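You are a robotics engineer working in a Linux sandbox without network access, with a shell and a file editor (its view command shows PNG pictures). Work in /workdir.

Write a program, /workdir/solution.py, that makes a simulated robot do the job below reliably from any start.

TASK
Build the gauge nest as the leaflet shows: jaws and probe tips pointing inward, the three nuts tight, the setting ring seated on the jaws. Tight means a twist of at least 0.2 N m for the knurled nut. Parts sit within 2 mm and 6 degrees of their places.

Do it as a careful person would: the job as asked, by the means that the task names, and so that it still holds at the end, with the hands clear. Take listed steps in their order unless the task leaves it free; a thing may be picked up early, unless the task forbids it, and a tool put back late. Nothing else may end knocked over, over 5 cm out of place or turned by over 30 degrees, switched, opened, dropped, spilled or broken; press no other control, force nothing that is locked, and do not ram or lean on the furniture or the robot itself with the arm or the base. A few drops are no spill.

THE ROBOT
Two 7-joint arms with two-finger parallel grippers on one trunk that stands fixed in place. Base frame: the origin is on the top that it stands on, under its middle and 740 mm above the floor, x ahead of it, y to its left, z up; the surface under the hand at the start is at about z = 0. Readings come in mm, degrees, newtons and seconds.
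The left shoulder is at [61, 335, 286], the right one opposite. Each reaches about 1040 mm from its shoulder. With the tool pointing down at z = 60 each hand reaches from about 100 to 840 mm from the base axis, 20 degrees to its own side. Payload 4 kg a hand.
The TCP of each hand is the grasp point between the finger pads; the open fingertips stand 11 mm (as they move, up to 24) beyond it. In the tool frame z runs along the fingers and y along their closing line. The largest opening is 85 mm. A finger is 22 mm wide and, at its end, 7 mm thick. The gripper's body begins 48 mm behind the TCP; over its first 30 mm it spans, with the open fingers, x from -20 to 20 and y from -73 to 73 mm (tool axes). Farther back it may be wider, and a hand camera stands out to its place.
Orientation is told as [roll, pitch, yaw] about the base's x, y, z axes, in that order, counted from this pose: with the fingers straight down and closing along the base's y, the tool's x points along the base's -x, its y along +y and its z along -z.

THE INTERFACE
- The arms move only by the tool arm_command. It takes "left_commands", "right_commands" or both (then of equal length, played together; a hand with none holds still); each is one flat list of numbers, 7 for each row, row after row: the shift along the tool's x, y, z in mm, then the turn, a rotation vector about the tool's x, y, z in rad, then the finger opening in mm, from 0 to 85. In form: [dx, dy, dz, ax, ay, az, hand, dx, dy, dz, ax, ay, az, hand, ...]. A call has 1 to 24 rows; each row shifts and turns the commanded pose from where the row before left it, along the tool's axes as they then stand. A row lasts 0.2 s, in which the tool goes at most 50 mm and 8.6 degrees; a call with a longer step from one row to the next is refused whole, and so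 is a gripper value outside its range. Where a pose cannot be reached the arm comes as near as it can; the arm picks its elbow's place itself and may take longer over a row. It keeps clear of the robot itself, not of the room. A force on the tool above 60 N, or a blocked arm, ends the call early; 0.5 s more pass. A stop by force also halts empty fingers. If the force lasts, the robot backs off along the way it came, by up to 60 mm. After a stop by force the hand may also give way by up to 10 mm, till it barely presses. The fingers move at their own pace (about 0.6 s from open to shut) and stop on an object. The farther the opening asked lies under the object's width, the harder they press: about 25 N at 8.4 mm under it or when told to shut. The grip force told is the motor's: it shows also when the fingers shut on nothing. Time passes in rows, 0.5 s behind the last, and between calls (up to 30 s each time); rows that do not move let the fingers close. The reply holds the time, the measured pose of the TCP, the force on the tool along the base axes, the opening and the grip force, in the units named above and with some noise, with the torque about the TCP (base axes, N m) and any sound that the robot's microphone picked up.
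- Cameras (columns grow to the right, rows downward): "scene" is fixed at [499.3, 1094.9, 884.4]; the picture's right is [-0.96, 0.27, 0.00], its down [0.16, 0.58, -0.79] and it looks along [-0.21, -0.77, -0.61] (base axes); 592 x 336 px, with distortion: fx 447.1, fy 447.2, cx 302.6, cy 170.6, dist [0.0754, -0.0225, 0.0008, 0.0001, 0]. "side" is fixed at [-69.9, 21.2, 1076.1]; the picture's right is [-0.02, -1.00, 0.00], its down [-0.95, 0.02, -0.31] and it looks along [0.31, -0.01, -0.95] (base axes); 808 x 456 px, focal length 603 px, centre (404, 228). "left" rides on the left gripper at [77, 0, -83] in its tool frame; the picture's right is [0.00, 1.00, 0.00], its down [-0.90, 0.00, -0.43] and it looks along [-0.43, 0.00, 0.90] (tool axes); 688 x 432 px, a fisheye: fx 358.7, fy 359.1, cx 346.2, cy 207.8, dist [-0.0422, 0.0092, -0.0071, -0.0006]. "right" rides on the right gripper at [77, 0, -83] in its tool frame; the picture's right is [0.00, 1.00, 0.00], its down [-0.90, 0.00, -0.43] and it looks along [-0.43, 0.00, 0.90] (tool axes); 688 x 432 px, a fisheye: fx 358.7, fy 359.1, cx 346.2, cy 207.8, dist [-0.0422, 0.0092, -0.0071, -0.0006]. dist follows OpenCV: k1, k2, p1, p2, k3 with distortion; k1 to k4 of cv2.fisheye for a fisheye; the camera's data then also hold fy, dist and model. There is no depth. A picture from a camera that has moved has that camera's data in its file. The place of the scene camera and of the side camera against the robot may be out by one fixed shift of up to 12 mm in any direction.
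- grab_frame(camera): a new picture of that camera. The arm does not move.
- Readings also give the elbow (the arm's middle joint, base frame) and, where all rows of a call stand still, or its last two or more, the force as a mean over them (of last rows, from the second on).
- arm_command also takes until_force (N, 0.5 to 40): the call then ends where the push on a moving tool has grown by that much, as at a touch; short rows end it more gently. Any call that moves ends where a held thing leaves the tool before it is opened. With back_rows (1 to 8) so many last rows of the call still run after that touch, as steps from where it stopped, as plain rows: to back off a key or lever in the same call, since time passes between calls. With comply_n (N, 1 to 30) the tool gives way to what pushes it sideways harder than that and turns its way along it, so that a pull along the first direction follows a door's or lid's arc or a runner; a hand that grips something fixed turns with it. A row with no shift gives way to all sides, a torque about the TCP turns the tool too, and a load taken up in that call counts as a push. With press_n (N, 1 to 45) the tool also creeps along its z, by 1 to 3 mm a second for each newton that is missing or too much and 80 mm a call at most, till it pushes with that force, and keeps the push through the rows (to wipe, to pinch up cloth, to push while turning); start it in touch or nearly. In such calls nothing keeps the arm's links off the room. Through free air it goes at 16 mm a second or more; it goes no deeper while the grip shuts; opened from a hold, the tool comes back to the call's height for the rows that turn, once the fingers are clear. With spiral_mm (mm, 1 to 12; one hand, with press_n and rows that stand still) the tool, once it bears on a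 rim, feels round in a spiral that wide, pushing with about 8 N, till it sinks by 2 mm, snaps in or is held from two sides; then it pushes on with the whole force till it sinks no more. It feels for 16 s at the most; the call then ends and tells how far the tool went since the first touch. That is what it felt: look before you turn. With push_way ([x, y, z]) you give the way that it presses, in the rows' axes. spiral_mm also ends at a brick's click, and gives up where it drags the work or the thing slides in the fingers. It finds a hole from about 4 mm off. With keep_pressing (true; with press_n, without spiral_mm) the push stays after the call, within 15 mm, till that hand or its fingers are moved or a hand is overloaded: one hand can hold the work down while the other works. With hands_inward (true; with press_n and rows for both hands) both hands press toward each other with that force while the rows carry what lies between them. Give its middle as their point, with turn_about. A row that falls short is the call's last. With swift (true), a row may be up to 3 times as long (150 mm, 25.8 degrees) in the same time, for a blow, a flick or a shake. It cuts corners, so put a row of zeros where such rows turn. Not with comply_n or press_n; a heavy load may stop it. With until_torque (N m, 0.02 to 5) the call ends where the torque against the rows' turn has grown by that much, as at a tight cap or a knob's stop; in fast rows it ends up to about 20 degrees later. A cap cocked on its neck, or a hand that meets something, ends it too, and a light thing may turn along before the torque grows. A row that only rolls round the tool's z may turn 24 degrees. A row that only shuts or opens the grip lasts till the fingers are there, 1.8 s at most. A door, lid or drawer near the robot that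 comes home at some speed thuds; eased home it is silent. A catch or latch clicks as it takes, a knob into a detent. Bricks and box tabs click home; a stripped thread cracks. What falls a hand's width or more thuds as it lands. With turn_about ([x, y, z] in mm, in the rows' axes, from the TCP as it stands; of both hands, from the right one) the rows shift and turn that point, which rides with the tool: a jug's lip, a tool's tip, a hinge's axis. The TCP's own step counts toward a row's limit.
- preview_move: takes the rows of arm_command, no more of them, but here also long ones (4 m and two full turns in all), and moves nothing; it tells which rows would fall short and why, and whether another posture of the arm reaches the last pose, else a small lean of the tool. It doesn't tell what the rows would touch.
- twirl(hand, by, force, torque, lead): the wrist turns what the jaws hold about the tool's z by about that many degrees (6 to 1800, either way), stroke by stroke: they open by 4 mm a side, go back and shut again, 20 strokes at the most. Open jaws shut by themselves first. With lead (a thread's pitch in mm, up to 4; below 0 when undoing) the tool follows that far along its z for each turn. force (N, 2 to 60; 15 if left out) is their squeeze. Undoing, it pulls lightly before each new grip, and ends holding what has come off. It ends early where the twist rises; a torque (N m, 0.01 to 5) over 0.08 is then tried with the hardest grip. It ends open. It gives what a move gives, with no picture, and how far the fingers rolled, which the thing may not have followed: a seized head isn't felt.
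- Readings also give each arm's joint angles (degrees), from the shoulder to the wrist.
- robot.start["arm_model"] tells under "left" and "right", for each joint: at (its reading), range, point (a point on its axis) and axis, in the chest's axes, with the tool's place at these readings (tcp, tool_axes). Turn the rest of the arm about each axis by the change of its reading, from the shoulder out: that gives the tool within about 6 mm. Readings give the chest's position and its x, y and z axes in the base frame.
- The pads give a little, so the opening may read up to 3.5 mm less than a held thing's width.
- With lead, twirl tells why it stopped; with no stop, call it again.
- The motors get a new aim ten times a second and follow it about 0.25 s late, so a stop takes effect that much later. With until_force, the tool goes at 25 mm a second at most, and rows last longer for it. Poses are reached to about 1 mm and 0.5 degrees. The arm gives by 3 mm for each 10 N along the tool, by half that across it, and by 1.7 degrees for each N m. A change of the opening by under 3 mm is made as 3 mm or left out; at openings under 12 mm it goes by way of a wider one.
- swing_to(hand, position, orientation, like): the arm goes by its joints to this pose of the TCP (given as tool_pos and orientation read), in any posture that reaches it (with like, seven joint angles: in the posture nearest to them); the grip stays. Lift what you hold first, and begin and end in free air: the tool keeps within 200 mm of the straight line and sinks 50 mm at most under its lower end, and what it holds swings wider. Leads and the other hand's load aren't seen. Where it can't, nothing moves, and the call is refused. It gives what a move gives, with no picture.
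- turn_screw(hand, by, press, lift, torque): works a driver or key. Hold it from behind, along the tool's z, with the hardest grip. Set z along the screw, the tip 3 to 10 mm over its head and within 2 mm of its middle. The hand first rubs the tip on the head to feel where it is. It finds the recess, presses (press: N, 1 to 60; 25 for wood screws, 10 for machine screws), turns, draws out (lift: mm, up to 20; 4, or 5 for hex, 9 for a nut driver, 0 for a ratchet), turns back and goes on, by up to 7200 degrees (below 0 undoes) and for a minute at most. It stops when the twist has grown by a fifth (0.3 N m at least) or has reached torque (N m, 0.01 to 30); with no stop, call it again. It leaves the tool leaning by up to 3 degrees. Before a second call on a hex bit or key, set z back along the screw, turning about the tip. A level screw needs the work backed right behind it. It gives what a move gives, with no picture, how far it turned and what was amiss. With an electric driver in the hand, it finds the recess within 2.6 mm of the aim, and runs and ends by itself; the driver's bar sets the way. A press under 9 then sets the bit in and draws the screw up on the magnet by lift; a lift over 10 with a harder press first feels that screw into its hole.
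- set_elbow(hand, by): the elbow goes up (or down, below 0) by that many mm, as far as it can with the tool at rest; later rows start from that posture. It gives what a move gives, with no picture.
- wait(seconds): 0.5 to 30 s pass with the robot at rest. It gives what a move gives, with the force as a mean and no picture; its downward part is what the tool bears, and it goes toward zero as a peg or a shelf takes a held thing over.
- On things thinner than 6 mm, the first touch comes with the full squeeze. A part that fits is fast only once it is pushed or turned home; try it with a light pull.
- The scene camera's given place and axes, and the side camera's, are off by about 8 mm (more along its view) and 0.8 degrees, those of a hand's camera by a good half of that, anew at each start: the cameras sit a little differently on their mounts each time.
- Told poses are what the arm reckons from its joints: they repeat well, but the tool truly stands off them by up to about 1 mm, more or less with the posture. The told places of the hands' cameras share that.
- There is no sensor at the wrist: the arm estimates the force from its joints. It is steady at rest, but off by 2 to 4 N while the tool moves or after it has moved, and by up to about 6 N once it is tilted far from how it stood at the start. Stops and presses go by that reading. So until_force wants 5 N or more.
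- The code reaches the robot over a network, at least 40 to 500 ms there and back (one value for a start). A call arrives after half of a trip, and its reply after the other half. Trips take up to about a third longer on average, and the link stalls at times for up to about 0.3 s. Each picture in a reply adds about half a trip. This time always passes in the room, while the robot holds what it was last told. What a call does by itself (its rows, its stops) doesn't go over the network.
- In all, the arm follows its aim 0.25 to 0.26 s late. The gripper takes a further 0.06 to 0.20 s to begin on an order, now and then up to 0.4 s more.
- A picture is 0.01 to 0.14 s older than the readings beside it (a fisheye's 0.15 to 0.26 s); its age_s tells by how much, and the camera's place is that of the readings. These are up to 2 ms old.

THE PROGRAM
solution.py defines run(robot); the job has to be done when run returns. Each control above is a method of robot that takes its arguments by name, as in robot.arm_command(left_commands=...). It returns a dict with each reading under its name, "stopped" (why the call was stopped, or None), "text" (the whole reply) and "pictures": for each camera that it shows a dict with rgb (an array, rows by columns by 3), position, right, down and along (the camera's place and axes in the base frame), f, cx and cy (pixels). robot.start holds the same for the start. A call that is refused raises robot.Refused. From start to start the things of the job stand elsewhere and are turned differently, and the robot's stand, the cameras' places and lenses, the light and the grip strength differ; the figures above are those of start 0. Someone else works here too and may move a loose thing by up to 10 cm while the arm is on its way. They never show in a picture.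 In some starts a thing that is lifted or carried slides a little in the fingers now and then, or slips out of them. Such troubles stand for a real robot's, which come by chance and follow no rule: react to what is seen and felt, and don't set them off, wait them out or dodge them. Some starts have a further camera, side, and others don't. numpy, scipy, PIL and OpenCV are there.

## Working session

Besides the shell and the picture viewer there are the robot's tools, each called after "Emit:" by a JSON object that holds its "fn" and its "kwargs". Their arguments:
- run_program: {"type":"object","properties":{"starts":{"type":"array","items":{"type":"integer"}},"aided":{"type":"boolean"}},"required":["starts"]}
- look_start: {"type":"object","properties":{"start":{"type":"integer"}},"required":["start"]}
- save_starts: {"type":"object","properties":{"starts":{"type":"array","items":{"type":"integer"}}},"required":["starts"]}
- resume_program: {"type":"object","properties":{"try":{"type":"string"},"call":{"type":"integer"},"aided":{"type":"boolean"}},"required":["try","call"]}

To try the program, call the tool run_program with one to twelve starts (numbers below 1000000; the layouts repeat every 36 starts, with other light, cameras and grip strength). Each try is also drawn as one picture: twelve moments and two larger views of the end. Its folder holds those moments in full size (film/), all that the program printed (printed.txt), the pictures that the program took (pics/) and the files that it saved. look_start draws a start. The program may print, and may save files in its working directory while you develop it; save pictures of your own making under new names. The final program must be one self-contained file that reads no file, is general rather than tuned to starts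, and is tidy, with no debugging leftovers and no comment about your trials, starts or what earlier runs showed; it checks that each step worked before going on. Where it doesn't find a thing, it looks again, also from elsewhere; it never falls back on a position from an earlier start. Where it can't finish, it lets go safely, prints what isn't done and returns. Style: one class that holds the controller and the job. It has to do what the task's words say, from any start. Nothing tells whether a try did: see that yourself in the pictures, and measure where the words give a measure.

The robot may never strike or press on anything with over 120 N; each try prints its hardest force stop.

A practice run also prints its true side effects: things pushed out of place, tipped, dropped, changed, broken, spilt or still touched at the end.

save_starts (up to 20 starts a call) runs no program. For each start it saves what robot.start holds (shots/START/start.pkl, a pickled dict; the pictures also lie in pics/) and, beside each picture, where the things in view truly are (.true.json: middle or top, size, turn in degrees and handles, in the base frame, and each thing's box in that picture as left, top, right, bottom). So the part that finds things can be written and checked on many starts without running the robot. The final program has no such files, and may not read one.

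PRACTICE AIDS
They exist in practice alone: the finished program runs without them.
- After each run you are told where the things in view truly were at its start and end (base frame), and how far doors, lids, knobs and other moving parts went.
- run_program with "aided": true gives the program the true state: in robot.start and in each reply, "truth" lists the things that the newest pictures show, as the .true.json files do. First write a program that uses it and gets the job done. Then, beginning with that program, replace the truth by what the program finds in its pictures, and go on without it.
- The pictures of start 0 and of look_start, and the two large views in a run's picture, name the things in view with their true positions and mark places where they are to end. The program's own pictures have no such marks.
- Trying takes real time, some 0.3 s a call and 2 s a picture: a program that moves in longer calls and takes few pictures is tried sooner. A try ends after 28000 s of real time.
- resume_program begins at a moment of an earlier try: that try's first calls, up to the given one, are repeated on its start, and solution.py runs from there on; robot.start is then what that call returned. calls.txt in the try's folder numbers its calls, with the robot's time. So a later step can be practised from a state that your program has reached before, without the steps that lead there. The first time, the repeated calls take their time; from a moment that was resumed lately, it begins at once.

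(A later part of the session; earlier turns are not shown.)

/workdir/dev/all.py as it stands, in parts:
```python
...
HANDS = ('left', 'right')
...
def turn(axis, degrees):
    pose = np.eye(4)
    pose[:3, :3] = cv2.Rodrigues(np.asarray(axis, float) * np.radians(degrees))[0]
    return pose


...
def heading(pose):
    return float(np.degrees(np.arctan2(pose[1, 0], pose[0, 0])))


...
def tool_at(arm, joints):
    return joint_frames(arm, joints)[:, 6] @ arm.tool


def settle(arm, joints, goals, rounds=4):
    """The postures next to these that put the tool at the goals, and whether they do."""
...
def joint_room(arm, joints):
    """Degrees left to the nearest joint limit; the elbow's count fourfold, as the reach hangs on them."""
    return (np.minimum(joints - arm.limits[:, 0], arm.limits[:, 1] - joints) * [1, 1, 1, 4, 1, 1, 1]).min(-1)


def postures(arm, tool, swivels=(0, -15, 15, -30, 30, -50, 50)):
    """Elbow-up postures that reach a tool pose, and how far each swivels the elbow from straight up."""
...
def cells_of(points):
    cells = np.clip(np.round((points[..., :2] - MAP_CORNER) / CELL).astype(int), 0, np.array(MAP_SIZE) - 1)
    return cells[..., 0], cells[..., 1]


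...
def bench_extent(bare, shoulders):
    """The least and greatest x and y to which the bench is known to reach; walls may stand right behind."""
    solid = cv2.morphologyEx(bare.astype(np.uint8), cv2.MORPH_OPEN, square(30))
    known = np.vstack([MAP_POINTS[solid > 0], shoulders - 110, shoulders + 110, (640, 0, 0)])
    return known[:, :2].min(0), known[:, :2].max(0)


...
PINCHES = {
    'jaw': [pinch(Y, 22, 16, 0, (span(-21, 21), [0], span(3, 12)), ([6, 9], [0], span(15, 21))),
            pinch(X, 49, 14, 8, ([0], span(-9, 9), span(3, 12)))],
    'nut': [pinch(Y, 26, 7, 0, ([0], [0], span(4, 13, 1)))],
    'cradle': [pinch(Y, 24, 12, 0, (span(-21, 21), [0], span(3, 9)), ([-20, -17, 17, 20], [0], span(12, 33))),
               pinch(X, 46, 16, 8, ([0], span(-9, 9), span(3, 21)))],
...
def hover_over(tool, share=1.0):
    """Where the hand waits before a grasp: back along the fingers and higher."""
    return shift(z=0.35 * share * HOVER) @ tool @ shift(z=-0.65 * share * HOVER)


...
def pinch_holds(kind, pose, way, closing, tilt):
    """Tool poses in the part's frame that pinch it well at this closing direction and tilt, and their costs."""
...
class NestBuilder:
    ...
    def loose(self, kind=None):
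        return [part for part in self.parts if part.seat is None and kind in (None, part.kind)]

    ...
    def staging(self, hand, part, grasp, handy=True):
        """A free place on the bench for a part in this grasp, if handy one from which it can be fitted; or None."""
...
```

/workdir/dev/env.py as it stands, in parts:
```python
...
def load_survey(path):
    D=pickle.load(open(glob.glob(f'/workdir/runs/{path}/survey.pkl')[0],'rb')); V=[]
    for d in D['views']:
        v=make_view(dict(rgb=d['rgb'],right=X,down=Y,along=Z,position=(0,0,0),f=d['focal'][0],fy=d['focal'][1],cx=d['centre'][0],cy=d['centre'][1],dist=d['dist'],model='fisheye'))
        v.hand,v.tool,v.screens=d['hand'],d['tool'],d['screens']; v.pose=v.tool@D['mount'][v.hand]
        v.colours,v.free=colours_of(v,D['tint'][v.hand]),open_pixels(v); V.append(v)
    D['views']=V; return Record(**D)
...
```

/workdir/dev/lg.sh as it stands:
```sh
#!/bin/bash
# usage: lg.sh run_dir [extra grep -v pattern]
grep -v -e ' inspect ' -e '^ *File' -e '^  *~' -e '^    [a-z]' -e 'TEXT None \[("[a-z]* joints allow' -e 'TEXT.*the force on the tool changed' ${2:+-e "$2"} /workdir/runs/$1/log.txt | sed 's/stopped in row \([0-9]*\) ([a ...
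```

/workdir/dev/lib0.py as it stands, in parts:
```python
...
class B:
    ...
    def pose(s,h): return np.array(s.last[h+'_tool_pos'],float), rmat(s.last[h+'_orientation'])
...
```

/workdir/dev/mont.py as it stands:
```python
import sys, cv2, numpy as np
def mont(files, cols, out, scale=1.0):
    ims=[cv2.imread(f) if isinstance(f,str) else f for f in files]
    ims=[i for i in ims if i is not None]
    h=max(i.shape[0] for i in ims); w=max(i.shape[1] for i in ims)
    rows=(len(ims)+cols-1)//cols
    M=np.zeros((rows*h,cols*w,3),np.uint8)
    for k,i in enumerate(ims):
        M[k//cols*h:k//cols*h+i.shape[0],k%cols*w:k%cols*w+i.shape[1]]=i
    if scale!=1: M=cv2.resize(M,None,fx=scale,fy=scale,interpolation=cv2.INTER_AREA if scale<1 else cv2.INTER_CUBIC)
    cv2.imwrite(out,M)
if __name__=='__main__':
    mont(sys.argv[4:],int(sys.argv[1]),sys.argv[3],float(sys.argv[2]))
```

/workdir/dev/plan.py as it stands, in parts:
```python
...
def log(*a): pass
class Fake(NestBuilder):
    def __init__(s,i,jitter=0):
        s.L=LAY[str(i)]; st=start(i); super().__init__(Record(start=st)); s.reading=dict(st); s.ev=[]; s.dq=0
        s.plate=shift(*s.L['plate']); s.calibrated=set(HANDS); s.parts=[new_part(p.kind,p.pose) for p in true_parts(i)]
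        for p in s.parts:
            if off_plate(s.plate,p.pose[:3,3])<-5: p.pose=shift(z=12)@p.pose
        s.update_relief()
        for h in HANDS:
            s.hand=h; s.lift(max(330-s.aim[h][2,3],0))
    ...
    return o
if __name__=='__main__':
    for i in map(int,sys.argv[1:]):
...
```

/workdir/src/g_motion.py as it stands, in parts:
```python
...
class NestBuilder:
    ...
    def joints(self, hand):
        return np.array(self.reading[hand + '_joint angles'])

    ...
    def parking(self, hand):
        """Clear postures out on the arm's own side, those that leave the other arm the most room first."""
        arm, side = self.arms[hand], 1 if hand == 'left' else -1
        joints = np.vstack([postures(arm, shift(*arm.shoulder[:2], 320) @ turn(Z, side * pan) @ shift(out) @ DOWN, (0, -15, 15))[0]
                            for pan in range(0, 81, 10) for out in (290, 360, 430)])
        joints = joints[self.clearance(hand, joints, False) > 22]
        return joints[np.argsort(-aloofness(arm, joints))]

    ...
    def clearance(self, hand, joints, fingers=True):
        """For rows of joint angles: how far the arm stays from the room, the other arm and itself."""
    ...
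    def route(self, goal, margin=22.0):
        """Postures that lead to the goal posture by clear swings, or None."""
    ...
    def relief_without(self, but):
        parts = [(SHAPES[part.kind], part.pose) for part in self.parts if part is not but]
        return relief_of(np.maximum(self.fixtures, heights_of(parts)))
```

Emit:
{"fn": "run_program", "kwargs": {"starts": [2,11,13,18,25,26,28,30,34]}}

```text
start 2: the program ran to its end; ended at 625 s after 378 calls; force stops 0; side effects: none; picture: runs/021_start2/film.png
truly, at the start (base frame, mm): stepped jaw middle [176.0, -230.0, 12.0], turned -153.0 degrees; probe cradle middle [157.0, -610.0, 18.0], turned -124.0 degrees; gauge probe middle [266.0, -538.0, 7.0], turned 36.0 degrees; stepped jaw middle [190.0, -132.0, 12.0], turned 129.0 degrees; probe cradle middle [359.0, -484.0, 18.0], turned 114.0 degrees; gauge probe middle [373.0, -771.0, 7.0], turned 141.0 degrees; stepped jaw middle [221.0, -389.0, 12.0], turned 27.0 degrees; probe cradle middle [170.0, -772.0, 18.0], turned 32.0 degrees; gauge probe middle [409.0, -329.0, 19.0], turned 108.0 degrees; setting ring middle [493.0, -795.0, 13.0], turned 4.0 degrees; knurled nut middle [368.0, -548.0, 7.0], turned -165.0 degrees; knurled nut middle [431.0, -643.0, 7.0], turned 110.0 degrees; knurled nut middle [465.0, -389.0, 7.0], turned 40.0 degrees; rubber boot middle [393.0, 28.0, 35.0], turned -180.0 degrees; steel ball middle [297.0, 17.0, 16.0], turned -180.0 degrees; steel ball middle [263.0, 17.0, 16.0], turned -180.0 degrees
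truly, at the end (base frame, mm): stepped jaw middle [312.0, -333.0, 24.0], turned -120.0 degrees; probe cradle middle [377.0, -221.0, 30.0], turned -120.0 degrees; gauge probe middle [377.0, -219.0, 39.0], turned 60.0 degrees; stepped jaw middle [312.0, -243.0, 24.0], turned 120.0 degrees; probe cradle middle [377.0, -355.0, 30.0], turned 120.0 degrees; gauge probe middle [378.0, -357.0, 39.0], turned -60.0 degrees; stepped jaw middle [391.0, -288.0, 24.0], turned -1.0 degrees; probe cradle middle [260.0, -288.0, 30.0], turned 180.0 degrees; gauge probe middle [259.0, -288.0, 39.0], turned 180.0 degrees; setting ring middle [338.0, -288.0, 39.0], turned 64.0 degrees; knurled nut middle [402.0, -288.0, 39.0], turned 123.0 degrees; knurled nut middle [306.0, -233.0, 39.0], turned 113.0 degrees; knurled nut middle [306.0, -343.0, 39.0], turned -51.0 degrees; inner race middle [400.0, 325.0, 17.0], turned -70.0 degrees; ball cage middle [368.0, 410.0, 9.0], turned -98.0 degrees; cage ring middle [403.0, 237.0, 6.0], turned -180.0 degrees
Setback: a nut is no longer where it was seen
The gauge nest is built.

start 11: the program ran to its end; ended at 933 s after 572 calls; force stops 0; side effects: none; picture: runs/021_start11/film.png
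truly, at the start (base frame, mm): stepped jaw middle [224.0, -398.0, 12.0], turned -151.0 degrees; probe cradle middle [601.0, -867.0, 18.0], turned 94.0 degrees; gauge probe middle [250.0, -971.0, 7.0], turned -83.0 degrees; stepped jaw middle [363.0, -339.0, 12.0], turned 82.0 degrees; probe cradle middle [482.0, -915.0, 18.0], turned -64.0 degrees; gauge probe middle [323.0, -645.0, 7.0], turned -95.0 degrees; stepped jaw middle [355.0, -273.0, 12.0], turned -22.0 degrees; probe cradle middle [394.0, -749.0, 18.0], turned -35.0 degrees; gauge probe middle [177.0, -614.0, 7.0], turned -49.0 degrees; setting ring middle [175.0, -715.0, 13.0], turned 92.0 degrees; knurled nut middle [492.0, -996.0, 7.0], turned 106.0 degrees; knurled nut middle [388.0, -664.0, 7.0], turned -145.0 degrees; knurled nut middle [489.0, -848.0, 7.0], turned 57.0 degrees; cage ring middle [403.0, 37.0, 6.0], turned 180.0 degrees; leaflet middle [587.0, 0.0, 133.0], turned -90.0 degrees; rubber boot middle [393.0, -172.0, 35.0], turned 180.0 degrees
truly, at the end (base frame, mm): stepped jaw middle [390.0, -488.0, 24.0], turned 0.0 degrees; probe cradle middle [377.0, -556.0, 30.0], turned 120.0 degrees; gauge probe middle [250.0, -971.0, 7.0], turned -83.0 degrees; stepped jaw middle [311.0, -443.0, 24.0], turned 120.0 degrees; probe cradle middle [385.0, -652.0, 12.0], turned -120.0 degrees; gauge probe middle [162.0, -637.0, 7.0], turned -97.0 degrees; stepped jaw middle [312.0, -534.0, 24.0], turned -120.0 degrees; probe cradle middle [376.0, -421.0, 30.0], turned 60.0 degrees; gauge probe middle [135.0, -627.0, 7.0], turned -69.0 degrees; setting ring middle [175.0, -715.0, 13.0], turned 92.0 degrees; knurled nut middle [306.0, -433.0, 39.0], turned -133.0 degrees; knurled nut middle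 [402.0, -488.0, 39.0], turned -143.0 degrees; knurled nut middle [306.0, -544.0, 39.0], turned 151.0 degrees; dust plug middle [313.0, 295.0, 15.0], turned 180.0 degrees; ball cage middle [368.0, 210.0, 9.0], turned -98.0 degrees; outer race middle [263.0, 210.0, 13.0], turned -78.0 degrees
Setback: a nut slipped out of the fingers
Setback: a nut is no longer where it was seen
Setback: a cradle slipped out of the fingers
Setback: a cradle slipped out of the fingers
Setback: a cradle slipped out of the fingers
Not done: 1 x fit a cradle; 3 x fit a probe; 1 x fit a ring

start 13: the program ran to its end; ended at 3855 s after 1737 calls; force stops 0; side effects: none; picture: runs/021_start13/film.png
truly, at the start (base frame, mm): stepped jaw middle [391.0, 270.0, 12.0], turned -79.0 degrees; probe cradle middle [539.0, -292.0, 18.0], turned 164.0 degrees; gauge probe middle [256.0, 15.0, 12.0], turned -120.0 degrees; stepped jaw middle [436.0, -31.0, 12.0], turned 17.0 degrees; probe cradle middle [264.0, -450.0, 18.0], turned -148.0 degrees; gauge probe middle [99.0, -163.0, 7.0], turned -79.0 degrees; stepped jaw middle [440.0, 34.0, 12.0], turned -141.0 degrees; probe cradle middle [393.0, -470.0, 18.0], turned -171.0 degrees; gauge probe middle [158.0, -51.0, 7.0], turned -80.0 degrees; setting ring middle [390.0, -151.0, 13.0], turned 144.0 degrees; knurled nut middle [464.0, -317.0, 7.0], turned 59.0 degrees; knurled nut middle [135.0, -369.0, 7.0], turned -22.0 degrees; knurled nut middle [407.0, -269.0, 7.0], turned 37.0 degrees; leaflet middle [593.0, -32.0, 133.0], turned -87.0 degrees; probe rest middle [293.0, -282.0, 11.0], turned -90.0 degrees; rubber boot middle [393.0, 428.0, 35.0], turned 180.0 degrees
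truly, at the end (base frame, mm): stepped jaw middle [312.0, 67.0, 24.0], turned -120.0 degrees; probe cradle middle [377.0, 180.0, 30.0], turned -120.0 degrees; gauge probe middle [299.0, -61.0, 7.0], turned -120.0 degrees; stepped jaw middle [312.0, 157.0, 24.0], turned 120.0 degrees; probe cradle middle [260.0, 112.0, 30.0], turned 180.0 degrees; gauge probe middle [99.0, -163.0, 7.0], turned -79.0 degrees; stepped jaw middle [390.0, 112.0, 24.0], turned 0.0 degrees; probe cradle middle [429.0, -532.0, 18.0], turned 178.0 degrees; gauge probe middle [158.0, -51.0, 7.0], turned -80.0 degrees; setting ring middle [390.0, -151.0, 13.0], turned 144.0 degrees; knurled nut middle [402.0, 112.0, 39.0], turned 92.0 degrees; knurled nut middle [306.0, 167.0, 39.0], turned 117.0 degrees; knurled nut middle [306.0, 56.0, 39.0], turned 116.0 degrees; probe rest middle [293.0, -282.0, 11.0], turned -90.0 degrees; roller middle [128.0, 1112.0, 16.0], turned -90.0 degrees; outer race middle [263.0, 810.0, 13.0], turned -78.0 degrees
Setback: a probe lies otherwise than it seemed from afar
Setback: a cradle slipped out of the fingers
Setback: not found: a cradle
Setback: not found: a cradle
Setback: a cradle is no longer where it was seen
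Setback: not found: a cradle
Setback: not found: a cradle
Setback: not found: a cradle
Setback: not found: a cradle
Setback: not found: a cradle
Setback: not found: a cradle
Setback: not found: a cradle
Setback: not found: a cradle
Setback: not found: a cradle
Setback: not found: a cradle
Setback: not found: a cradle
Setback: not found: a cradle
Setback: not found: a cradle
Setback: not found: a cradle
Setback: not found: a cradle
Setback: not found: a cradle
Setback: not found: a cradle
Setback: not found: a cradle
Setback: not found: a cradle
Not done: 1 x fit a cradle; 3 x fit a probe; 1 x fit a ring

start 18: the program ran to its end; ended at 569 s after 383 calls; force stops 0; side effects: none; picture: runs/021_start18/film.png
truly, at the start (base frame, mm): stepped jaw middle [215.0, -386.0, 12.0], turned 54.0 degrees; probe cradle middle [358.0, -616.0, 18.0], turned 28.0 degrees; gauge probe middle [95.0, -532.0, 7.0], turned -20.0 degrees; stepped jaw middle [281.0, -311.0, 12.0], turned 44.0 degrees; probe cradle middle [521.0, -895.0, 18.0], turned -94.0 degrees; gauge probe middle [296.0, -970.0, 7.0], turned 59.0 degrees; stepped jaw middle [355.0, -269.0, 12.0], turned -116.0 degrees; probe cradle middle [202.0, -585.0, 18.0], turned 143.0 degrees; gauge probe middle [140.0, -815.0, 7.0], turned 140.0 degrees; setting ring middle [271.0, -753.0, 13.0], turned -178.0 degrees; knurled nut middle [75.0, -659.0, 7.0], turned 6.0 degrees; knurled nut middle [461.0, -690.0, 7.0], turned -15.0 degrees; knurled nut middle [404.0, -842.0, 7.0], turned 109.0 degrees; leaflet middle [587.0, 0.0, 133.0], turned -90.0 degrees; rubber boot middle [393.0, -172.0, 35.0], turned 180.0 degrees; cage ring middle [403.0, 37.0, 6.0], turned 180.0 degrees
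truly, at the end (base frame, mm): stepped jaw middle [311.0, -443.0, 24.0], turned 120.0 degrees; probe cradle middle [377.0, -421.0, 30.0], turned 59.0 degrees; gauge probe middle [378.0, -557.0, 39.0], turned -60.0 degrees; stepped jaw middle [390.0, -488.0, 24.0], turned 0.0 degrees; probe cradle middle [260.0, -488.0, 30.0], turned 0.0 degrees; gauge probe middle [378.0, -419.0, 39.0], turned 59.0 degrees; stepped jaw middle [311.0, -533.0, 24.0], turned -120.0 degrees; probe cradle middle [377.0, -556.0, 30.0], turned 120.0 degrees; gauge probe middle [259.0, -488.0, 39.0], turned -180.0 degrees; setting ring middle [338.0, -488.0, 39.0], turned -148.0 degrees; knurled nut middle [306.0, -433.0, 39.0], turned 60.0 degrees; knurled nut middle [402.0, -488.0, 39.0], turned 137.0 degrees; knurled nut middle [306.0, -544.0, 39.0], turned 66.0 degrees; probe rest middle [293.0, -882.0, 11.0], turned -90.0 degrees; dust plug middle [313.0, 295.0, 15.0], turned 180.0 degrees; outer race middle [263.0, 210.0, 13.0], turned -78.0 degrees
Setback: the fingers did not close on a cradle
Setback: a cradle is no longer where it was seen
The gauge nest is built.

start 25: the program ran to its end; ended at 957 s after 459 calls; force stops 0; side effects: none; picture: runs/021_start25/film.png
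truly, at the start (base frame, mm): stepped jaw middle [296.0, -377.0, 12.0], turned 153.0 degrees; probe cradle middle [157.0, -1091.0, 18.0], turned 74.0 degrees; gauge probe middle [306.0, -1105.0, 7.0], turned -130.0 degrees; stepped jaw middle [554.0, -406.0, 12.0], turned 154.0 degrees; probe cradle middle [157.0, -793.0, 18.0], turned 21.0 degrees; gauge probe middle [236.0, -803.0, 7.0], turned 37.0 degrees; stepped jaw middle [221.0, -696.0, 12.0], turned 66.0 degrees; probe cradle middle [392.0, -814.0, 18.0], turned -169.0 degrees; gauge probe middle [439.0, -1005.0, 7.0], turned -18.0 degrees; setting ring middle [66.0, -653.0, 13.0], turned 43.0 degrees; knurled nut middle [427.0, -884.0, 7.0], turned 0.0 degrees; knurled nut middle [330.0, -789.0, 7.0], turned -26.0 degrees; knurled nut middle [311.0, -708.0, 7.0], turned 161.0 degrees; leaflet middle [537.0, -50.0, 133.0], turned -90.0 degrees; cage ring middle [353.0, -13.0, 6.0], turned -180.0 degrees; inner race middle [350.0, 75.0, 17.0], turned -70.0 degrees
truly, at the end (base frame, mm): stepped jaw middle [262.0, -583.0, 24.0], turned -120.0 degrees; probe cradle middle [210.0, -538.0, 30.0], turned 180.0 degrees; gauge probe middle [209.0, -538.0, 39.0], turned 180.0 degrees; stepped jaw middle [262.0, -493.0, 24.0], turned 120.0 degrees; probe cradle middle [327.0, -470.0, 30.0], turned 60.0 degrees; gauge probe middle [327.0, -470.0, 39.0], turned 60.0 degrees; stepped jaw middle [341.0, -538.0, 24.0], turned 0.0 degrees; probe cradle middle [327.0, -605.0, 30.0], turned -60.0 degrees; gauge probe middle [328.0, -606.0, 39.0], turned -60.0 degrees; setting ring middle [289.0, -538.0, 39.0], turned 73.0 degrees; knurled nut middle [256.0, -483.0, 39.0], turned 63.0 degrees; knurled nut middle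 [352.0, -538.0, 39.0], turned -98.0 degrees; knurled nut middle [256.0, -593.0, 39.0], turned 150.0 degrees; dust plug middle [263.0, 245.0, 15.0], turned -180.0 degrees; ball cage middle [318.0, 160.0, 9.0], turned -98.0 degrees; probe rest middle [243.0, -932.0, 11.0], turned -90.0 degrees
Setback: a jaw slipped out of the fingers
Setback: no way to grasp a jaw
Setback: no way to grasp a jaw
Setback: no way to grasp a jaw
Setback: no way to grasp a jaw
Setback: no way to grasp a jaw
Setback: no way to grasp a jaw
Setback: no way to grasp a jaw
Setback: no way to grasp a jaw
Setback: a nut is no longer where it was seen
Setback: a probe slipped out of the fingers
Setback: the right arm did not get to its place: stopped (right hand): the held thing left the tool; the commanded pose is now the measured one
Setback: a probe slipped out of the fingers
The gauge nest is built.

start 26: the program ran to its end; ended at 520 s after 322 calls; force stops 0; side effects: none; picture: runs/021_start26/film.png
truly, at the start (base frame, mm): stepped jaw middle [357.0, 371.0, 12.0], turned -169.0 degrees; probe cradle middle [292.0, 76.0, 18.0], turned -6.0 degrees; gauge probe middle [474.0, -218.0, 7.0], turned -64.0 degrees; stepped jaw middle [458.0, 419.0, 12.0], turned -146.0 degrees; probe cradle middle [396.0, -132.0, 18.0], turned 114.0 degrees; gauge probe middle [333.0, -313.0, 7.0], turned 172.0 degrees; stepped jaw middle [465.0, 107.0, 12.0], turned -113.0 degrees; probe cradle middle [373.0, 60.0, 18.0], turned 71.0 degrees; gauge probe middle [469.0, -108.0, 7.0], turned 127.0 degrees; setting ring middle [213.0, -18.0, 13.0], turned 160.0 degrees; knurled nut middle [554.0, -218.0, 7.0], turned -45.0 degrees; knurled nut middle [425.0, -295.0, 7.0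], turned 161.0 degrees; knurled nut middle [450.0, -2.0, 7.0], turned 162.0 degrees; rubber boot middle [393.0, 528.0, 35.0], turned 180.0 degrees; leaflet middle [587.0, 700.0, 133.0], turned -90.0 degrees; steel ball middle [297.0, 553.0, 16.0], turned 180.0 degrees
truly, at the end (base frame, mm): stepped jaw middle [312.0, 257.0, 24.0], turned 120.0 degrees; probe cradle middle [377.0, 280.0, 30.0], turned 60.0 degrees; gauge probe middle [377.0, 144.0, 39.0], turned -60.0 degrees; stepped jaw middle [391.0, 212.0, 24.0], turned 0.0 degrees; probe cradle middle [377.0, 145.0, 30.0], turned 120.0 degrees; gauge probe middle [378.0, 281.0, 39.0], turned 60.0 degrees; stepped jaw middle [312.0, 167.0, 24.0], turned -120.0 degrees; probe cradle middle [260.0, 212.0, 30.0], turned 0.0 degrees; gauge probe middle [259.0, 212.0, 39.0], turned -180.0 degrees; setting ring middle [338.0, 212.0, 39.0], turned 159.0 degrees; knurled nut middle [402.0, 212.0, 39.0], turned 78.0 degrees; knurled nut middle [306.0, 267.0, 39.0], turned -47.0 degrees; knurled nut middle [306.0, 156.0, 39.0], turned 121.0 degrees; probe rest middle [293.0, -182.0, 11.0], turned -90.0 degrees; ball cage middle [368.0, 910.0, 9.0], turned -98.0 degrees; rubber boot middle [393.0, 528.0, 35.0], turned 180.0 degrees
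The gauge nest is built.

start 28: the program ran to its end; ended at 733 s after 357 calls; force stops 0; side effects: none; picture: runs/021_start28/film.png
truly, at the start (base frame, mm): stepped jaw middle [397.0, 325.0, 12.0], turned -12.0 degrees; probe cradle middle [390.0, -352.0, 18.0], turned -144.0 degrees; gauge probe middle [250.0, -475.0, 7.0], turned 34.0 degrees; stepped jaw middle [164.0, 284.0, 12.0], turned 55.0 degrees; probe cradle middle [512.0, -273.0, 18.0], turned 111.0 degrees; gauge probe middle [229.0, -76.0, 7.0], turned 128.0 degrees; stepped jaw middle [185.0, 154.0, 12.0], turned 56.0 degrees; probe cradle middle [155.0, -58.0, 18.0], turned 63.0 degrees; gauge probe middle [421.0, -288.0, 7.0], turned -171.0 degrees; setting ring middle [318.0, -180.0, 13.0], turned 151.0 degrees; knurled nut middle [413.0, -52.0, 7.0], turned 135.0 degrees; knurled nut middle [167.0, -196.0, 7.0], turned -2.0 degrees; knurled nut middle [365.0, -437.0, 7.0], turned -35.0 degrees; leaflet middle [594.0, 5.0, 133.0], turned -97.0 degrees; probe rest middle [293.0, -282.0, 11.0], turned -90.0 degrees; rubber boot middle [393.0, 428.0, 35.0], turned 180.0 degrees
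truly, at the end (base frame, mm): stepped jaw middle [312.0, 67.0, 24.0], turned -120.0 degrees; probe cradle middle [377.0, 179.0, 30.0], turned -120.0 degrees; gauge probe middle [250.0, -475.0, 7.0], turned 34.0 degrees; stepped jaw middle [312.0, 158.0, 24.0], turned 120.0 degrees; probe cradle middle [377.0, 45.0, 30.0], turned -60.0 degrees; gauge probe middle [259.0, 112.0, 39.0], turned -179.0 degrees; stepped jaw middle [391.0, 112.0, 24.0], turned 0.0 degrees; probe cradle middle [260.0, 112.0, 30.0], turned -180.0 degrees; gauge probe middle [377.0, 43.0, 39.0], turned -60.0 degrees; setting ring middle [318.0, -180.0, 13.0], turned 151.0 degrees; knurled nut middle [306.0, 56.0, 39.0], turned 93.0 degrees; knurled nut middle [402.0, 112.0, 39.0], turned -45.0 degrees; knurled nut middle [306.0, 167.0, 39.0], turned -47.0 degrees; probe rest middle [293.0, -282.0, 11.0], turned -90.0 degrees; cage ring middle [403.0, 637.0, 6.0], turned 180.0 degrees; steel ball middle [229.0, 453.0, 16.0], turned 180.0 degrees
Setback: no way to grasp a probe
Setback: no way to grasp a probe
Setback: no way to grasp a probe
Setback: no way to grasp a probe
Setback: no way to grasp a probe
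Setback: no way to grasp a probe
Setback: no way to grasp a probe
Setback: no way to grasp a probe
Setback: no way to grasp a probe
Setback: no way to grasp a probe
Setback: no way to grasp a probe
Setback: no way to grasp a probe
Setback: no way to grasp a probe
Setback: no way to grasp a probe
Setback: no way to grasp a probe
Setback: no way to grasp a probe
Setback: no way to grasp a probe
Setback: no way to grasp a probe
Setback: no way to grasp a probe
Setback: no way to grasp a probe
Not done: 1 x fit a probe; 1 x fit a ring

start 30: the program ran to its end; ended at 217 s after 96 calls; force stops 0; side effects: none; picture: runs/021_start30/film.png
truly, at the start (base frame, mm): stepped jaw middle [192.0, 318.0, 12.0], turned -35.0 degrees; probe cradle middle [121.0, -153.0, 18.0], turned 86.0 degrees; gauge probe middle [382.0, 20.0, 7.0], turned -87.0 degrees; stepped jaw middle [499.0, 349.0, 12.0], turned -149.0 degrees; probe cradle middle [64.0, 173.0, 18.0], turned -154.0 degrees; gauge probe middle [396.0, -274.0, 7.0], turned -58.0 degrees; stepped jaw middle [162.0, 236.0, 12.0], turned -140.0 degrees; probe cradle middle [471.0, -191.0, 18.0], turned 172.0 degrees; gauge probe middle [293.0, -346.0, 7.0], turned -112.0 degrees; setting ring middle [243.0, 0.0, 13.0], turned -80.0 degrees; knurled nut middle [389.0, -108.0, 7.0], turned -34.0 degrees; knurled nut middle [329.0, 46.0, 7.0], turned -49.0 degrees; knurled nut middle [392.0, -200.0, 7.0], turned 75.0 degrees; leaflet middle [565.0, 70.0, 133.0], turned -94.0 degrees; rubber boot middle [343.0, 478.0, 35.0], turned 180.0 degrees; leaflet middle [537.0, 650.0, 133.0], turned -90.0 degrees
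truly, at the end (base frame, mm): stepped jaw middle [340.0, 162.0, 24.0], turned 0.0 degrees; probe cradle middle [121.0, -153.0, 18.0], turned 86.0 degrees; gauge probe middle [382.0, 20.0, 7.0], turned -87.0 degrees; stepped jaw middle [433.0, 417.0, 12.0], turned -119.0 degrees; probe cradle middle [64.0, 173.0, 18.0], turned -154.0 degrees; gauge probe middle [396.0, -274.0, 7.0], turned -58.0 degrees; stepped jaw middle [262.0, 207.0, 24.0], turned 120.0 degrees; probe cradle middle [471.0, -191.0, 18.0], turned 172.0 degrees; gauge probe middle [293.0, -346.0, 7.0], turned -112.0 degrees; setting ring middle [243.0, 0.0, 13.0], turned -80.0 degrees; knurled nut middle [389.0, -108.0, 7.0], turned -34.0 degrees; knurled nut middle [329.0, 46.0, 7.0], turned -49.0 degrees; knurled nut middle [392.0, -200.0, 7.0], turned 75.0 degrees; outer race middle [213.0, 860.0, 13.0], turned -78.0 degrees; probe rest middle [243.0, -232.0, 11.0], turned -90.0 degrees; inner race middle [350.0, 775.0, 17.0], turned -70.0 degrees
Setback: no way to grasp a jaw
Setback: a move was refused: it found no way there; nothing moved
Setback: a move was refused: it found no way there; nothing moved
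Setback: a move was refused: it found no way there; nothing moved
Setback: a move was refused: it found no way there; nothing moved
Setback: a move was refused: it found no way there; nothing moved
Setback: a move was refused: it found no way there; nothing moved
Setback: a move was refused: it found no way there; nothing moved
Setback: a move was refused: it found no way there; nothing moved
Setback: a move was refused: it found no way there; nothing moved
Setback: a move was refused: it found no way there; nothing moved
Setback: a move was refused: it found no way there; nothing moved
Setback: a move was refused: it found no way there; nothing moved
Setback: a move was refused: it found no way there; nothing moved
Setback: a move was refused: it found no way there; nothing moved
Setback: a move was refused: it found no way there; nothing moved
Setback: a move was refused: it found no way there; nothing moved
Setback: a move was refused: it found no way there; nothing moved
Setback: a move was refused: it found no way there; nothing moved
Setback: a move was refused: it found no way there; nothing moved
Not done: 1 x fit a jaw; 3 x fit a nut; 3 x fit a cradle; 3 x fit a probe; 1 x fit a ring; 3 x tighten a nut

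start 34: the program ran to its end; ended at 762 s after 511 calls; force stops 0; side effects: none; picture: runs/021_start34/film.png
truly, at the start (base frame, mm): stepped jaw middle [442.0, 351.0, 12.0], turned 23.0 degrees; probe cradle middle [269.0, -273.0, 18.0], turned 165.0 degrees; gauge probe middle [517.0, -178.0, 7.0], turned 57.0 degrees; stepped jaw middle [332.0, 428.0, 12.0], turned -166.0 degrees; probe cradle middle [373.0, 80.0, 18.0], turned 53.0 degrees; gauge probe middle [468.0, 59.0, 7.0], turned -151.0 degrees; stepped jaw middle [154.0, 230.0, 12.0], turned -82.0 degrees; probe cradle middle [172.0, 108.0, 18.0], turned 17.0 degrees; gauge probe middle [310.0, -381.0, 7.0], turned -131.0 degrees; setting ring middle [152.0, -5.0, 13.0], turned 125.0 degrees; knurled nut middle [379.0, -41.0, 7.0], turned 67.0 degrees; knurled nut middle [439.0, -80.0, 7.0], turned 157.0 degrees; knurled nut middle [467.0, -279.0, 7.0], turned -122.0 degrees; rubber boot middle [393.0, 528.0, 35.0], turned 180.0 degrees; leaflet middle [587.0, 700.0, 133.0], turned -90.0 degrees; steel ball middle [297.0, 553.0, 16.0], turned 180.0 degrees
truly, at the end (base frame, mm): stepped jaw middle [312.0, 257.0, 24.0], turned 120.0 degrees; probe cradle middle [377.0, 144.0, 30.0], turned 120.0 degrees; gauge probe middle [517.0, -178.0, 7.0], turned 57.0 degrees; stepped jaw middle [312.0, 166.0, 24.0], turned -120.0 degrees; probe cradle middle [260.0, 212.0, 30.0], turned -180.0 degrees; gauge probe middle [468.0, 59.0, 7.0], turned -151.0 degrees; stepped jaw middle [391.0, 212.0, 24.0], turned 0.0 degrees; probe cradle middle [209.0, 115.0, 12.0], turned -30.0 degrees; gauge probe middle [310.0, -381.0, 7.0], turned -131.0 degrees; setting ring middle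 [152.0, -5.0, 13.0], turned 125.0 degrees; knurled nut middle [306.0, 156.0, 39.0], turned 25.0 degrees; knurled nut middle [402.0, 212.0, 39.0], turned -81.0 degrees; knurled nut middle [306.0, 267.0, 39.0], turned -58.0 degrees; probe rest middle [293.0, -182.0, 11.0], turned -90.0 degrees; outer race middle [263.0, 910.0, 13.0], turned -78.0 degrees; steel ball middle [229.0, 553.0, 16.0], turned 180.0 degrees
Setback: a cradle slipped out of the fingers
Not done: 1 x fit a cradle; 3 x fit a probe; 1 x fit a ring
```

```bash
cd /workdir; F=' run \| plate \| lifted\| touch\| park\|sits\| lower\| hold '; W=130 bash dev/lg.sh 021_start34 "$F" | sed -n '/slipped/,$p' | head -22; echo; W=130 bash dev/lg.sh 021_start11 "$F" | sed -n '/PICK.*cradle/,$p' | grep -v release | head -42; echo; grep -h ' hold ' runs/021_*/log.txt | sed 's/.*hold \[//; s/\]//' | awk '{if ($1*$1+$3*$3>6 || $5*$5>12) print}' | tr -s ' '| tr '\n' ';'; grep -c PICK runs/021_*/log.txt | tr '\n' ' '
```

```text
[184 316s] SETBACK a cradle slipped out of the fingers
[190 326s] refine cradle [0.3 0 0.9 0 -0.1 -0] 1.01 [0 1 0 11.8]
[196 344s] PICK right cradle [373 80 0.] tilt 0 w 24 cost 122 seat 1
[200 352s] refine cradle [-0.3 -0.3 0 0 0 0] 1.24
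[211 371s] release [259 212 12.] 1
[215 374s] PICK right cradle [268 -272 0.] tilt 15 w 24 cost 69 MOVE
[220 384s] refine cradle [-1.4 0.9 0 0 0 0.1] 1.29
[228 396s] release [300 -60 0.] None
[230 398s] PICK right cradle [300 -60 0.] tilt 0 w 46 cost 52 seat 2
[234 405s] refine cradle [0.4 -0.8 0 0 0 0.1] 1.09
[244 419s] release [377 144 12.] 2
[248 422s] PICK right cradle [175 112 12.] tilt 0 w 46 cost 332 MOVE
[252 427s] refine cradle [0.1 0 0.2 0 0.1 0] 1.12 [0 1 0 11.8]
[259 437s] release [200 100 12.] None
[261 440s] PICK right cradle [200 100 12.] tilt 0 w 46 cost 322 MOVE
[265 444s] refine cradle [-0.4 0 0 0 0.2 0] 1.13 [0 1 0 11.8]
[272 453s] release [200 100 12.] None
[274 456s] PICK right cradle [200 100 12.] tilt 0 w 46 cost 322 MOVE
[278 460s] refine cradle [-0.4 0 0.4 0 -0.1 -0] 1.11 [0 1 0 11.8]
[285 470s] release [200 100 12.] None
[287 472s] PICK right cradle [200 100 12.] tilt 0 w 46 cost 322 MOVE
[291 476s] refine cradle [0.3 0 0 0 0 0] 1.14 [0 1 0 11.8]

[224 398s] PICK right cradle [393 -748 0.] tilt 0 w 46 cost 52 seat 0
[228 404s] refine cradle [0.4 0.3 0 0 0 0] 1.17
[232 411s] TEXT stop@4 the held thing left the tool; the comma []
[232 411s] SETBACK a cradle slipped out of the fingers
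[240 424s] refine cradle [0 -0.2 0 0 0 0] 1.29
[246 441s] PICK right cradle [394 -747 -0.] tilt 0 w 46 cost 51 seat 0
[250 446s] refine cradle [-0.7 0.5 0 0 0 0.1] 1.22
[265 467s] PICK right cradle [482 -913 0.] tilt 0 w 46 cost 77 seat 2
[270 478s] refine cradle [1.1 0.3 0 0 0 0.3] 1.12
[276 494s] TEXT stopped (right hand): the held thing left the tool
[276 494s] SETBACK a cradle slipped out of the fingers
[282 505s] refine cradle [0 0 0 0 0 0.] 0.0 [0 1 0 11.8]
[285 523s] refine cradle [0.1 0 0.4 0 0.6 0] 1.17 [0 1 0 11.8]
[291 540s] PICK right cradle [600 -865 0.] tilt 15 w 46 cost 57 MOVE
[296 549s] refine cradle [1.2 0 0 0 0 0.1] 0.96
[306 567s] PICK right cradle [440 -640 0.] tilt 0 w 46 cost 51 seat 2
[310 571s] refine cradle [-0.3 0.1 0 0 0 0.5] 1.11
[324 590s] PICK right cradle [328 -700 12.] tilt 0 w 46 cost 355 MOVE
[328 596s] refine cradle [-0.1 0 0 0 -0.4 -0] 1.26 [0 1 0 11.8]
[337 612s] PICK right cradle [400 -660 12.] tilt 0 w 46 cost 323 MOVE
[341 615s] refine cradle [0.6 0 -0.2 0 0.2 0] 1.23 [0 1 0 11.8]
[350 628s] PICK right cradle [400 -660 12.] tilt 0 w 46 cost 322 MOVE
[354 631s] refine cradle [0.1 0 -0.1 0 0 -0] 1.24 [0 1 0 11.8]
[363 645s] PICK right cradle [400 -660 12.] tilt 0 w 46 cost 322 MOVE
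[367 648s] refine cradle [-0.1 0 0.1 0 -0.2 -0] 1.25 [0 1 0 11.8]
[374 657s] SETBACK a cradle slipped out of the fingers
[382 671s] refine cradle [-0.7 0 0 0 0.9 0] 1.05 [0 1 0 11.8]
[388 689s] PICK right cradle [395 -657 12.] tilt 0 w 46 cost 330 MOVE
[392 694s] refine cradle [0.7 0 0.7 0 -0.5 -0] 1.22 [0 1 0 11.8]
[401 707s] PICK right cradle [400 -660 12.] tilt 0 w 46 cost 323 MOVE
[405 710s] refine cradle [0.4 0 -0.3 0 0.1 0] 1.17 [0 1 0 11.8]
[414 724s] PICK right cradle [400 -660 12.] tilt 0 w 46 cost 322 MOVE
[418 727s] refine cradle [0.3 0 0.3 0 -0.3 -0] 1.19 [0 1 0 11.8]
[427 740s] PICK right cradle [400 -660 12.] tilt 0 w 46 cost 322 MOVE
[431 743s] refine cradle [0.3 0 -0.1 0 0.3 0] 1.26 [0 1 0 11.8]
[440 757s] PICK right cradle [400 -660 12.] tilt 0 w 46 cost 323 MOVE
[444 760s] refine cradle [0.7 0 -0.9 0 -0.4 -0] 1.21 [0 1 0 11.8]
[453 773s] PICK right cradle [400 -660 12.] tilt 0 w 46 cost 322 MOVE
[457 776s] refine cradle [0.3 0 0.5 0 -0.3 -0] 1.1 [0 1 0 11.8]
[466 790s] PICK right cradle [400 -660 12.] tilt 0 w 46 cost 322 MOVE
[470 793s] refine cradle [0.5 0 0.3 0 0 -0] 1.23 [0 1 0 11.8]
[479 806s] PICK right cradle [400 -660 12.] tilt 0 w 46 cost 323 MOVE

runs/021_start11/log.txt:33 runs/021_start13/log.txt:16 runs/021_start18/log.txt:19 runs/021_start2/log.txt:17 runs/021_start25/log.txt:20 runs/021_start26/log.txt:13 runs/021_start28/log.txt:12 runs/021_start30/log.txt:3 runs/021_start34/log.txt:30 
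```

```bash
cd /workdir && for i in 2 11 13 18 25 26 28 30 34; do echo -n "$i: "; grep -e PICK -e 'slipped' -e 'left the tool;.*commanded pose is now the measured one$' -e 'did not close' runs/021_start$i/log.txt | awk '/PICK/{printf " %s%s", substr($5,1,1), $0~/w 46|w 49|w 69/?"X":""} /slipped|did not get/{printf "!"} /did not close/{printf "?"}'; echo; done; grep -h ' hold ' runs/021_*/log.txt | sed 's/.*hold \[//; s/\]//' | awk '{if ($3*$3>3) printf "%s ",$3}'; echo; grep -h lifted runs/021_start{11,25,34}/log.txt | head -3 | cut -c1-100;  F=' run \| plate \| touch\|sits\| lower\| hold '; W=150 bash dev/lg.sh 021_start30 "$F" | sed -n '/no way/,$p' | head -12; tail -42 runs/021_start30/calls.txt | head -5;  W=130 bash dev/lg.sh 021_start18 "$F" | grep -B4 -A7 'did not close'
```

```text
2:  p j j j j n n n n cX cX c cX p p p r
11:  j j j j n n n! n n n cX! cX cX! cX cX cX cX cX cX! cX cX cX cX cX cX cX cX cX cX cX cX cX cX
13:  p p j j jX j n n n n cX! cX cX c cX cX
18:  j j j jX j n n n cX cX? cX c cX cX p p pX p r
25:  j j j! j n n n n cX cX c cX p pX!! pX! pX p pX p r
26:  j j j n n n cX cX cX p p p r
28:  j j jX j n n n cX cX c p p
30:  j j j
34:  j j j n n n cX! c c cX cX cX cX cX cX cX cX cX cX cX cX cX cX cX cX cX cX cX cX cX
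1.8 1.8 -2.4 
[33 93s]  lifted F [ 1. -2. -3.] Mz 0.0 w 22.0 err [-0.2  0.4  0.1] 
[51 119s]  lifted F [ 0. -1. -4.] Mz -0.07 w 22.0 err [-0.2  0.2  0.2] 
[69 146s]  lifted F [-1. -3. -3.] Mz -0.14 w 22.0 err [0.2 0.1 0.3] 
[61 164s] SETBACK no way to grasp a jaw
[61 164s] PICK right jaw [499 350 0.] tilt 52 w 22 cost 105 MOVE
[66 174s] refine jaw [-1 -0.2 0 0 0 0] 1.13
[70 182s] lifted F [0 2 2.] Mz -0.45 w 22.0 err [-0.3 -0.1 -0.1] 
[72 186s] SETBACK a move was refused: it found no way there; nothing moved
[73 186s] SETBACK a move was refused: it found no way there; nothing moved
[74 186s] SETBACK a move was refused: it found no way there; nothing moved
[75 186s] SETBACK a move was refused: it found no way there; nothing moved
[76 186s] SETBACK a move was refused: it found no way there; nothing moved
[77 186s] SETBACK a move was refused: it found no way there; nothing moved
[78 186s] SETBACK a move was refused: it found no way there; nothing moved
[79 186s] SETBACK a move was refused: it found no way there; nothing moved
36 122.2 s arm_command
37 123.7 s arm_command
38 125.5 s arm_command
39 126.6 s arm_command
40 127.0 s grab_frame
[202 302s] lifted F [2 -1 0.] Mz 0.19 w 46.0 err [0.2 0.2 -0.4] 
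[209 311s] release [376 -556 13.] 2
[213 314s] PICK right cradle [358 -616 0.] tilt 0 w 46 cost 83 seat 0
[217 321s] refine cradle [0.1 0.9 0 0 0 0.1] 1.17
[221 328s] SETBACK the fingers did not close on a cradle
[223 330s] PICK right cradle [358 -616 0.] tilt 0 w 46 cost 108 seat 0
[227 341s] refine cradle [0 0 0 0 0 0.] 0.0
[227 341s] SETBACK a cradle is no longer where it was seen
[233 354s] refine cradle [-0.2 0.3 0 0 0 0.1] 1.26
[233 354s] PICK right cradle [323 -697 0.] tilt 0 w 24 cost 91 seat 0
[237 365s] refine cradle [0.2 -0.5 0 0 0 -0.2] 1.29
[241 372s] lifted F [0 0 0.] Mz 0.2 w 24.0 err [-0.1 0.5 0.1] 
```

```bash
cd /workdir && cat >> dev/env.py <<'E'
def offline(path):
    """A saved state of a run, with moves that only change the readings."""
    g=dict(globals()); g['__name__']='x'; src=open('/workdir/dev/plan.py').read(); exec(src[src.index('class Fake'):src.index('def why')],g)
    class Off(g['Fake']):
        update_relief=NestBuilder.update_relief
    import zlib
    b=Off.__new__(Off); vars(b).update(pickle.loads(zlib.decompress(open('/workdir/runs/'+path,'rb').read())))
    b.reading,b.views,b.phantoms,b.ev,b.dq={**b.last,'stopped':None},[],[],[],0
    for p in b.parts: p.views=[]
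    b.update_relief(); return b
def show_map(b,out='v/a.png',x=(-100,760),y=None,scale=1.0):
    y=y or (b.plate[1,3]-740,b.plate[1,3]+460); H=b.relief[...,0].astype(float)
    im=cv2.applyColorMap(np.clip(255*np.sqrt(H/280),0,255).astype(np.uint8),cv2.COLORMAP_JET); im[H==0]=(40,40,40); im[H>1000]=255
    (i0,i1),(j0,j1)=cells_of(np.array([(x[0],y[0]),(x[1],y[1])],float)); im=im[i0:i1,j0:j1][::-1,::-1]
    im=cv2.resize(im,None,fx=scale,fy=scale,interpolation=cv2.INTER_NEAREST); out and cv2.imwrite(out,im); return im
E
ls runs/021_start30/st | sort -n | head -8 | tr '\n' ' '; cat > dev/q.py <<'E'
exec(open('/workdir/dev/env.py').read())
b=offline('021_start30/st/72.pz'); h=b.hand; print(b.joints(h),b.aim[h][:3,3],b.joints('left'),b.aim['left'][:3,3])
pl=b.staging(h,b.held.part,b.held); print(pl.joints,pl.goal[:3,3]); print(np.array(b.route(pl.joints)).round()); print(b.arms[h].limits.T)
a=b.joints(h); J=a+np.linspace(0,1,12)[:,None]*(b.route(pl.joints)[0]-a); print(b.clearance(h,J).round()); print(tool_at(b.arms[h],J)[:,:3,3].T.round())
import glob
ims=[]
for r in ('28','13','25'):
    f=sorted(glob.glob(f'runs/021_start{r}/st/*'),key=lambda f:int(f.split('/')[-1][:-3]))
    b=offline(f[-2 if r!='25' else 8][5:]); ims.append(show_map(b,None,scale=.72))
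mont(ims,3,'v/a.png')
E
python3 dev/q.py
```

```text
0.pz 22.pz 40.pz 58.pz 61.pz 72.pz 73.pz 74.pz [ 57.1  55.9 -15.9  72.   76.7  13.8 -68.3] [427.3  408.85 136.21] [-104.5   20.2  -35.    83.3   11.6   80.1  169.1] [134.67 753.37 320.  ]
[ 55.96  60.92   0.02  69.42 122.73 -69.13 -54.4 ] [187.9  295.44  25.86]
[[ 56.  61.   0.  69. 123. -69. -54.]]
[[-175. -126. -175.    2. -175. -117. -175.]
 [ 175.  126.  175.  145.  175.  117.  175.]]
[27. 31. 31. 31. 31. 31. 31. 31. 31. 31. 31. 31.]
[[427. 414. 396. 375. 350. 324. 297. 271. 246. 223. 204. 188.]
 [409. 428. 443. 452. 454. 450. 440. 423. 399. 370. 335. 295.]
 [135. 142. 146. 147. 146. 141. 135. 127. 118. 109. 102.  96.]]
```

View /workdir/v/a.png

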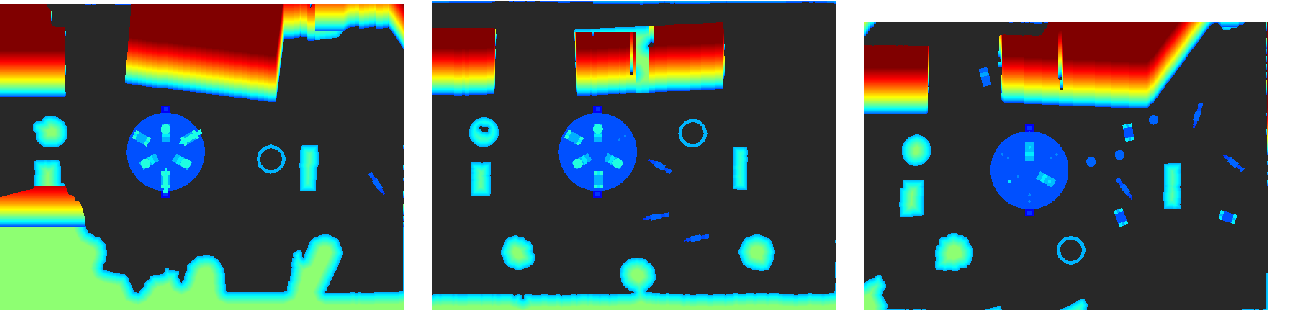

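```bash
cd /workdir && cat > dev/q.py <<'E'
exec(open('/workdir/dev/env.py').read())
import glob
f=sorted(glob.glob(f'runs/021_start28/st/*'),key=lambda f:int(f.split('/')[-1][:-3])); b=offline(f[-2][5:])
p=b.loose('probe')[0]; print(p.pose[:3,3],heading(p.pose),bench_extent(b.bare,b.shoulders),b.parked,b.hand)
R=b.relief_without(p); res=[]
for h in HANDS:
  b.hand=HANDS[h=='left']; b.parked[b.hand]=b.parking(b.hand)[0]
  for way in PINCHES['probe']:
    for sign,tilt,roll in itertools.product((1,-1),range(-60,61,10),(0,-15,15,-30,30)):
        if way.width>20 and roll: continue
        al=p.pose; holds,costs=pinch_holds('probe',al,way,turn(X,roll)[:3,:3]@(sign*way.axis),tilt)
        if not len(holds): continue
        g=al@holds[costs.argmin()]; q,sw=postures(b.arms[h],g,range(-75,76,15))
        if len(q):
            c=b.clearance(h,q,False); k=c.argmax(); q2,ok=settle(b.arms[h],q[k:k+1],hover_over(g),6)
            res.append((round(c[k]),h,way.width,sign,tilt,roll,int(sw[k]),q[k].round(),bool(ok[0]),round(joint_room(b.arms[h],q2)[0])))
for r in sorted(res,key=lambda r:-r[0])[:9]: print(*r)
for r in sorted([r for r in res if r[1]=='right'],key=lambda r:-r[0])[:4]: print(*r)
E
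python3 dev/q.py; F=' run \| plate \| touch\|sits\| lower\| hold \|lifted'; W=110 bash dev/lg.sh 021_start25 "$F" | sed -n '/slipped/,$p' | head -24 | uniq -f2
```

```text
[ 248.32 -475.89    6.9 ] -146.70885232894463 (array([ -52., -550.]), array([748., 856.])) {'left': array([-104.6,   20.3,  -35.1,   83.2,   11.5,   80.2,  169.3]), 'right': array([ 61.7, -13.4,  68.9, 107.7,  12.7,  77.4, 163.7])} right
20 right 14 1 -10 0 -75 [ 24.  70.  90. 143. -72.  66. 148.] True 27
15 left 69 -1 -20 0 -75 [ 75.  87. -75.  14.  86.  72. 147.] True 32
5 right 14 -1 10 0 -75 [ 25.  70.  90. 143. -72.  66. -32.] True 27
-12 left 69 1 30 0 -60 [ 66.  82. -61.  43.  88.  59. -56.] True 51
-12 left 69 -1 -30 0 -60 [ 66.  82. -61.  43.  88.  58. 123.] True 51
-29 left 69 1 60 0 30 [102.  73.  31.  76. -43. -17.  -2.] True 61
-29 right 69 -1 10 0 -75 [   9.   72.   88.  137.  -69.   79. -112.] True 35
-30 left 69 -1 -60 0 -75 [  57.   93.  -71.   74.  -28.  -68. -100.] True 38
-30 right 69 1 -10 0 -75 [  9.  72.  88. 137. -69.  79.  68.] True 35
20 right 14 1 -10 0 -75 [ 24.  70.  90. 143. -72.  66. 148.] True 27
5 right 14 -1 10 0 -75 [ 25.  70.  90. 143. -72.  66. -32.] True 27
-29 right 69 -1 10 0 -75 [   9.   72.   88.  137.  -69.   79. -112.] True 35
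-30 right 69 1 -10 0 -75 [  9.  72.  88. 137. -69.  79.  68.] True 35
[74 185s] SETBACK a jaw slipped out of the fingers
[80 199s] refine jaw [0.5 -0.1 0 0 0 -0.5] 1.01
[80 199s] refine jaw [0 0 0 0 0 0.] 0.0 [0 1 0 22.85]
[80 199s] refine jaw [0 0 0 0 0 0.] 0.0 [-1 0 0 36.45]
[89 231s] refine jaw [-0.7 0.6 0 0 0 0.5] 1.05
[89 231s] SETBACK no way to grasp a jaw
[92 239s] refine jaw [1 -0.3 0 0 0 -0.3] 1.08
[92 239s] SETBACK no way to grasp a jaw
[96 252s] refine jaw [-0.5 0 0 0 0 -0.2] 1.14
[96 252s] SETBACK no way to grasp a jaw
[100 261s] refine jaw [0 -0.8 0 0 0 -0] 1.05
[100 261s] SETBACK no way to grasp a jaw
[104 277s] refine jaw [-0.1 0.7 0 0 0 0.2] 1.08
[104 277s] SETBACK no way to grasp a jaw
[107 284s] refine jaw [0.5 -0.2 0 0 0 -0.2] 1.04
[107 284s] SETBACK no way to grasp a jaw
[111 298s] refine jaw [-0.6 0.3 0 0 0 0.1] 1.12
[111 298s] SETBACK no way to grasp a jaw
[115 307s] refine jaw [0.2 -0.8 0 0 0 0.1] 1.15
[115 307s] SETBACK no way to grasp a jaw
[115 307s] PICK right jaw [546 -415 0.] tilt 0 w 22 cost 100 seat 1
[120 316s] refine jaw [-1.1 0.4 0 0 0 -0.1] 1.13
[131 336s] release [261 -492 13.] 1
[135 341s] PICK right nut [311 -709 0.] tilt 0 w 26 cost 45 seat 2
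```

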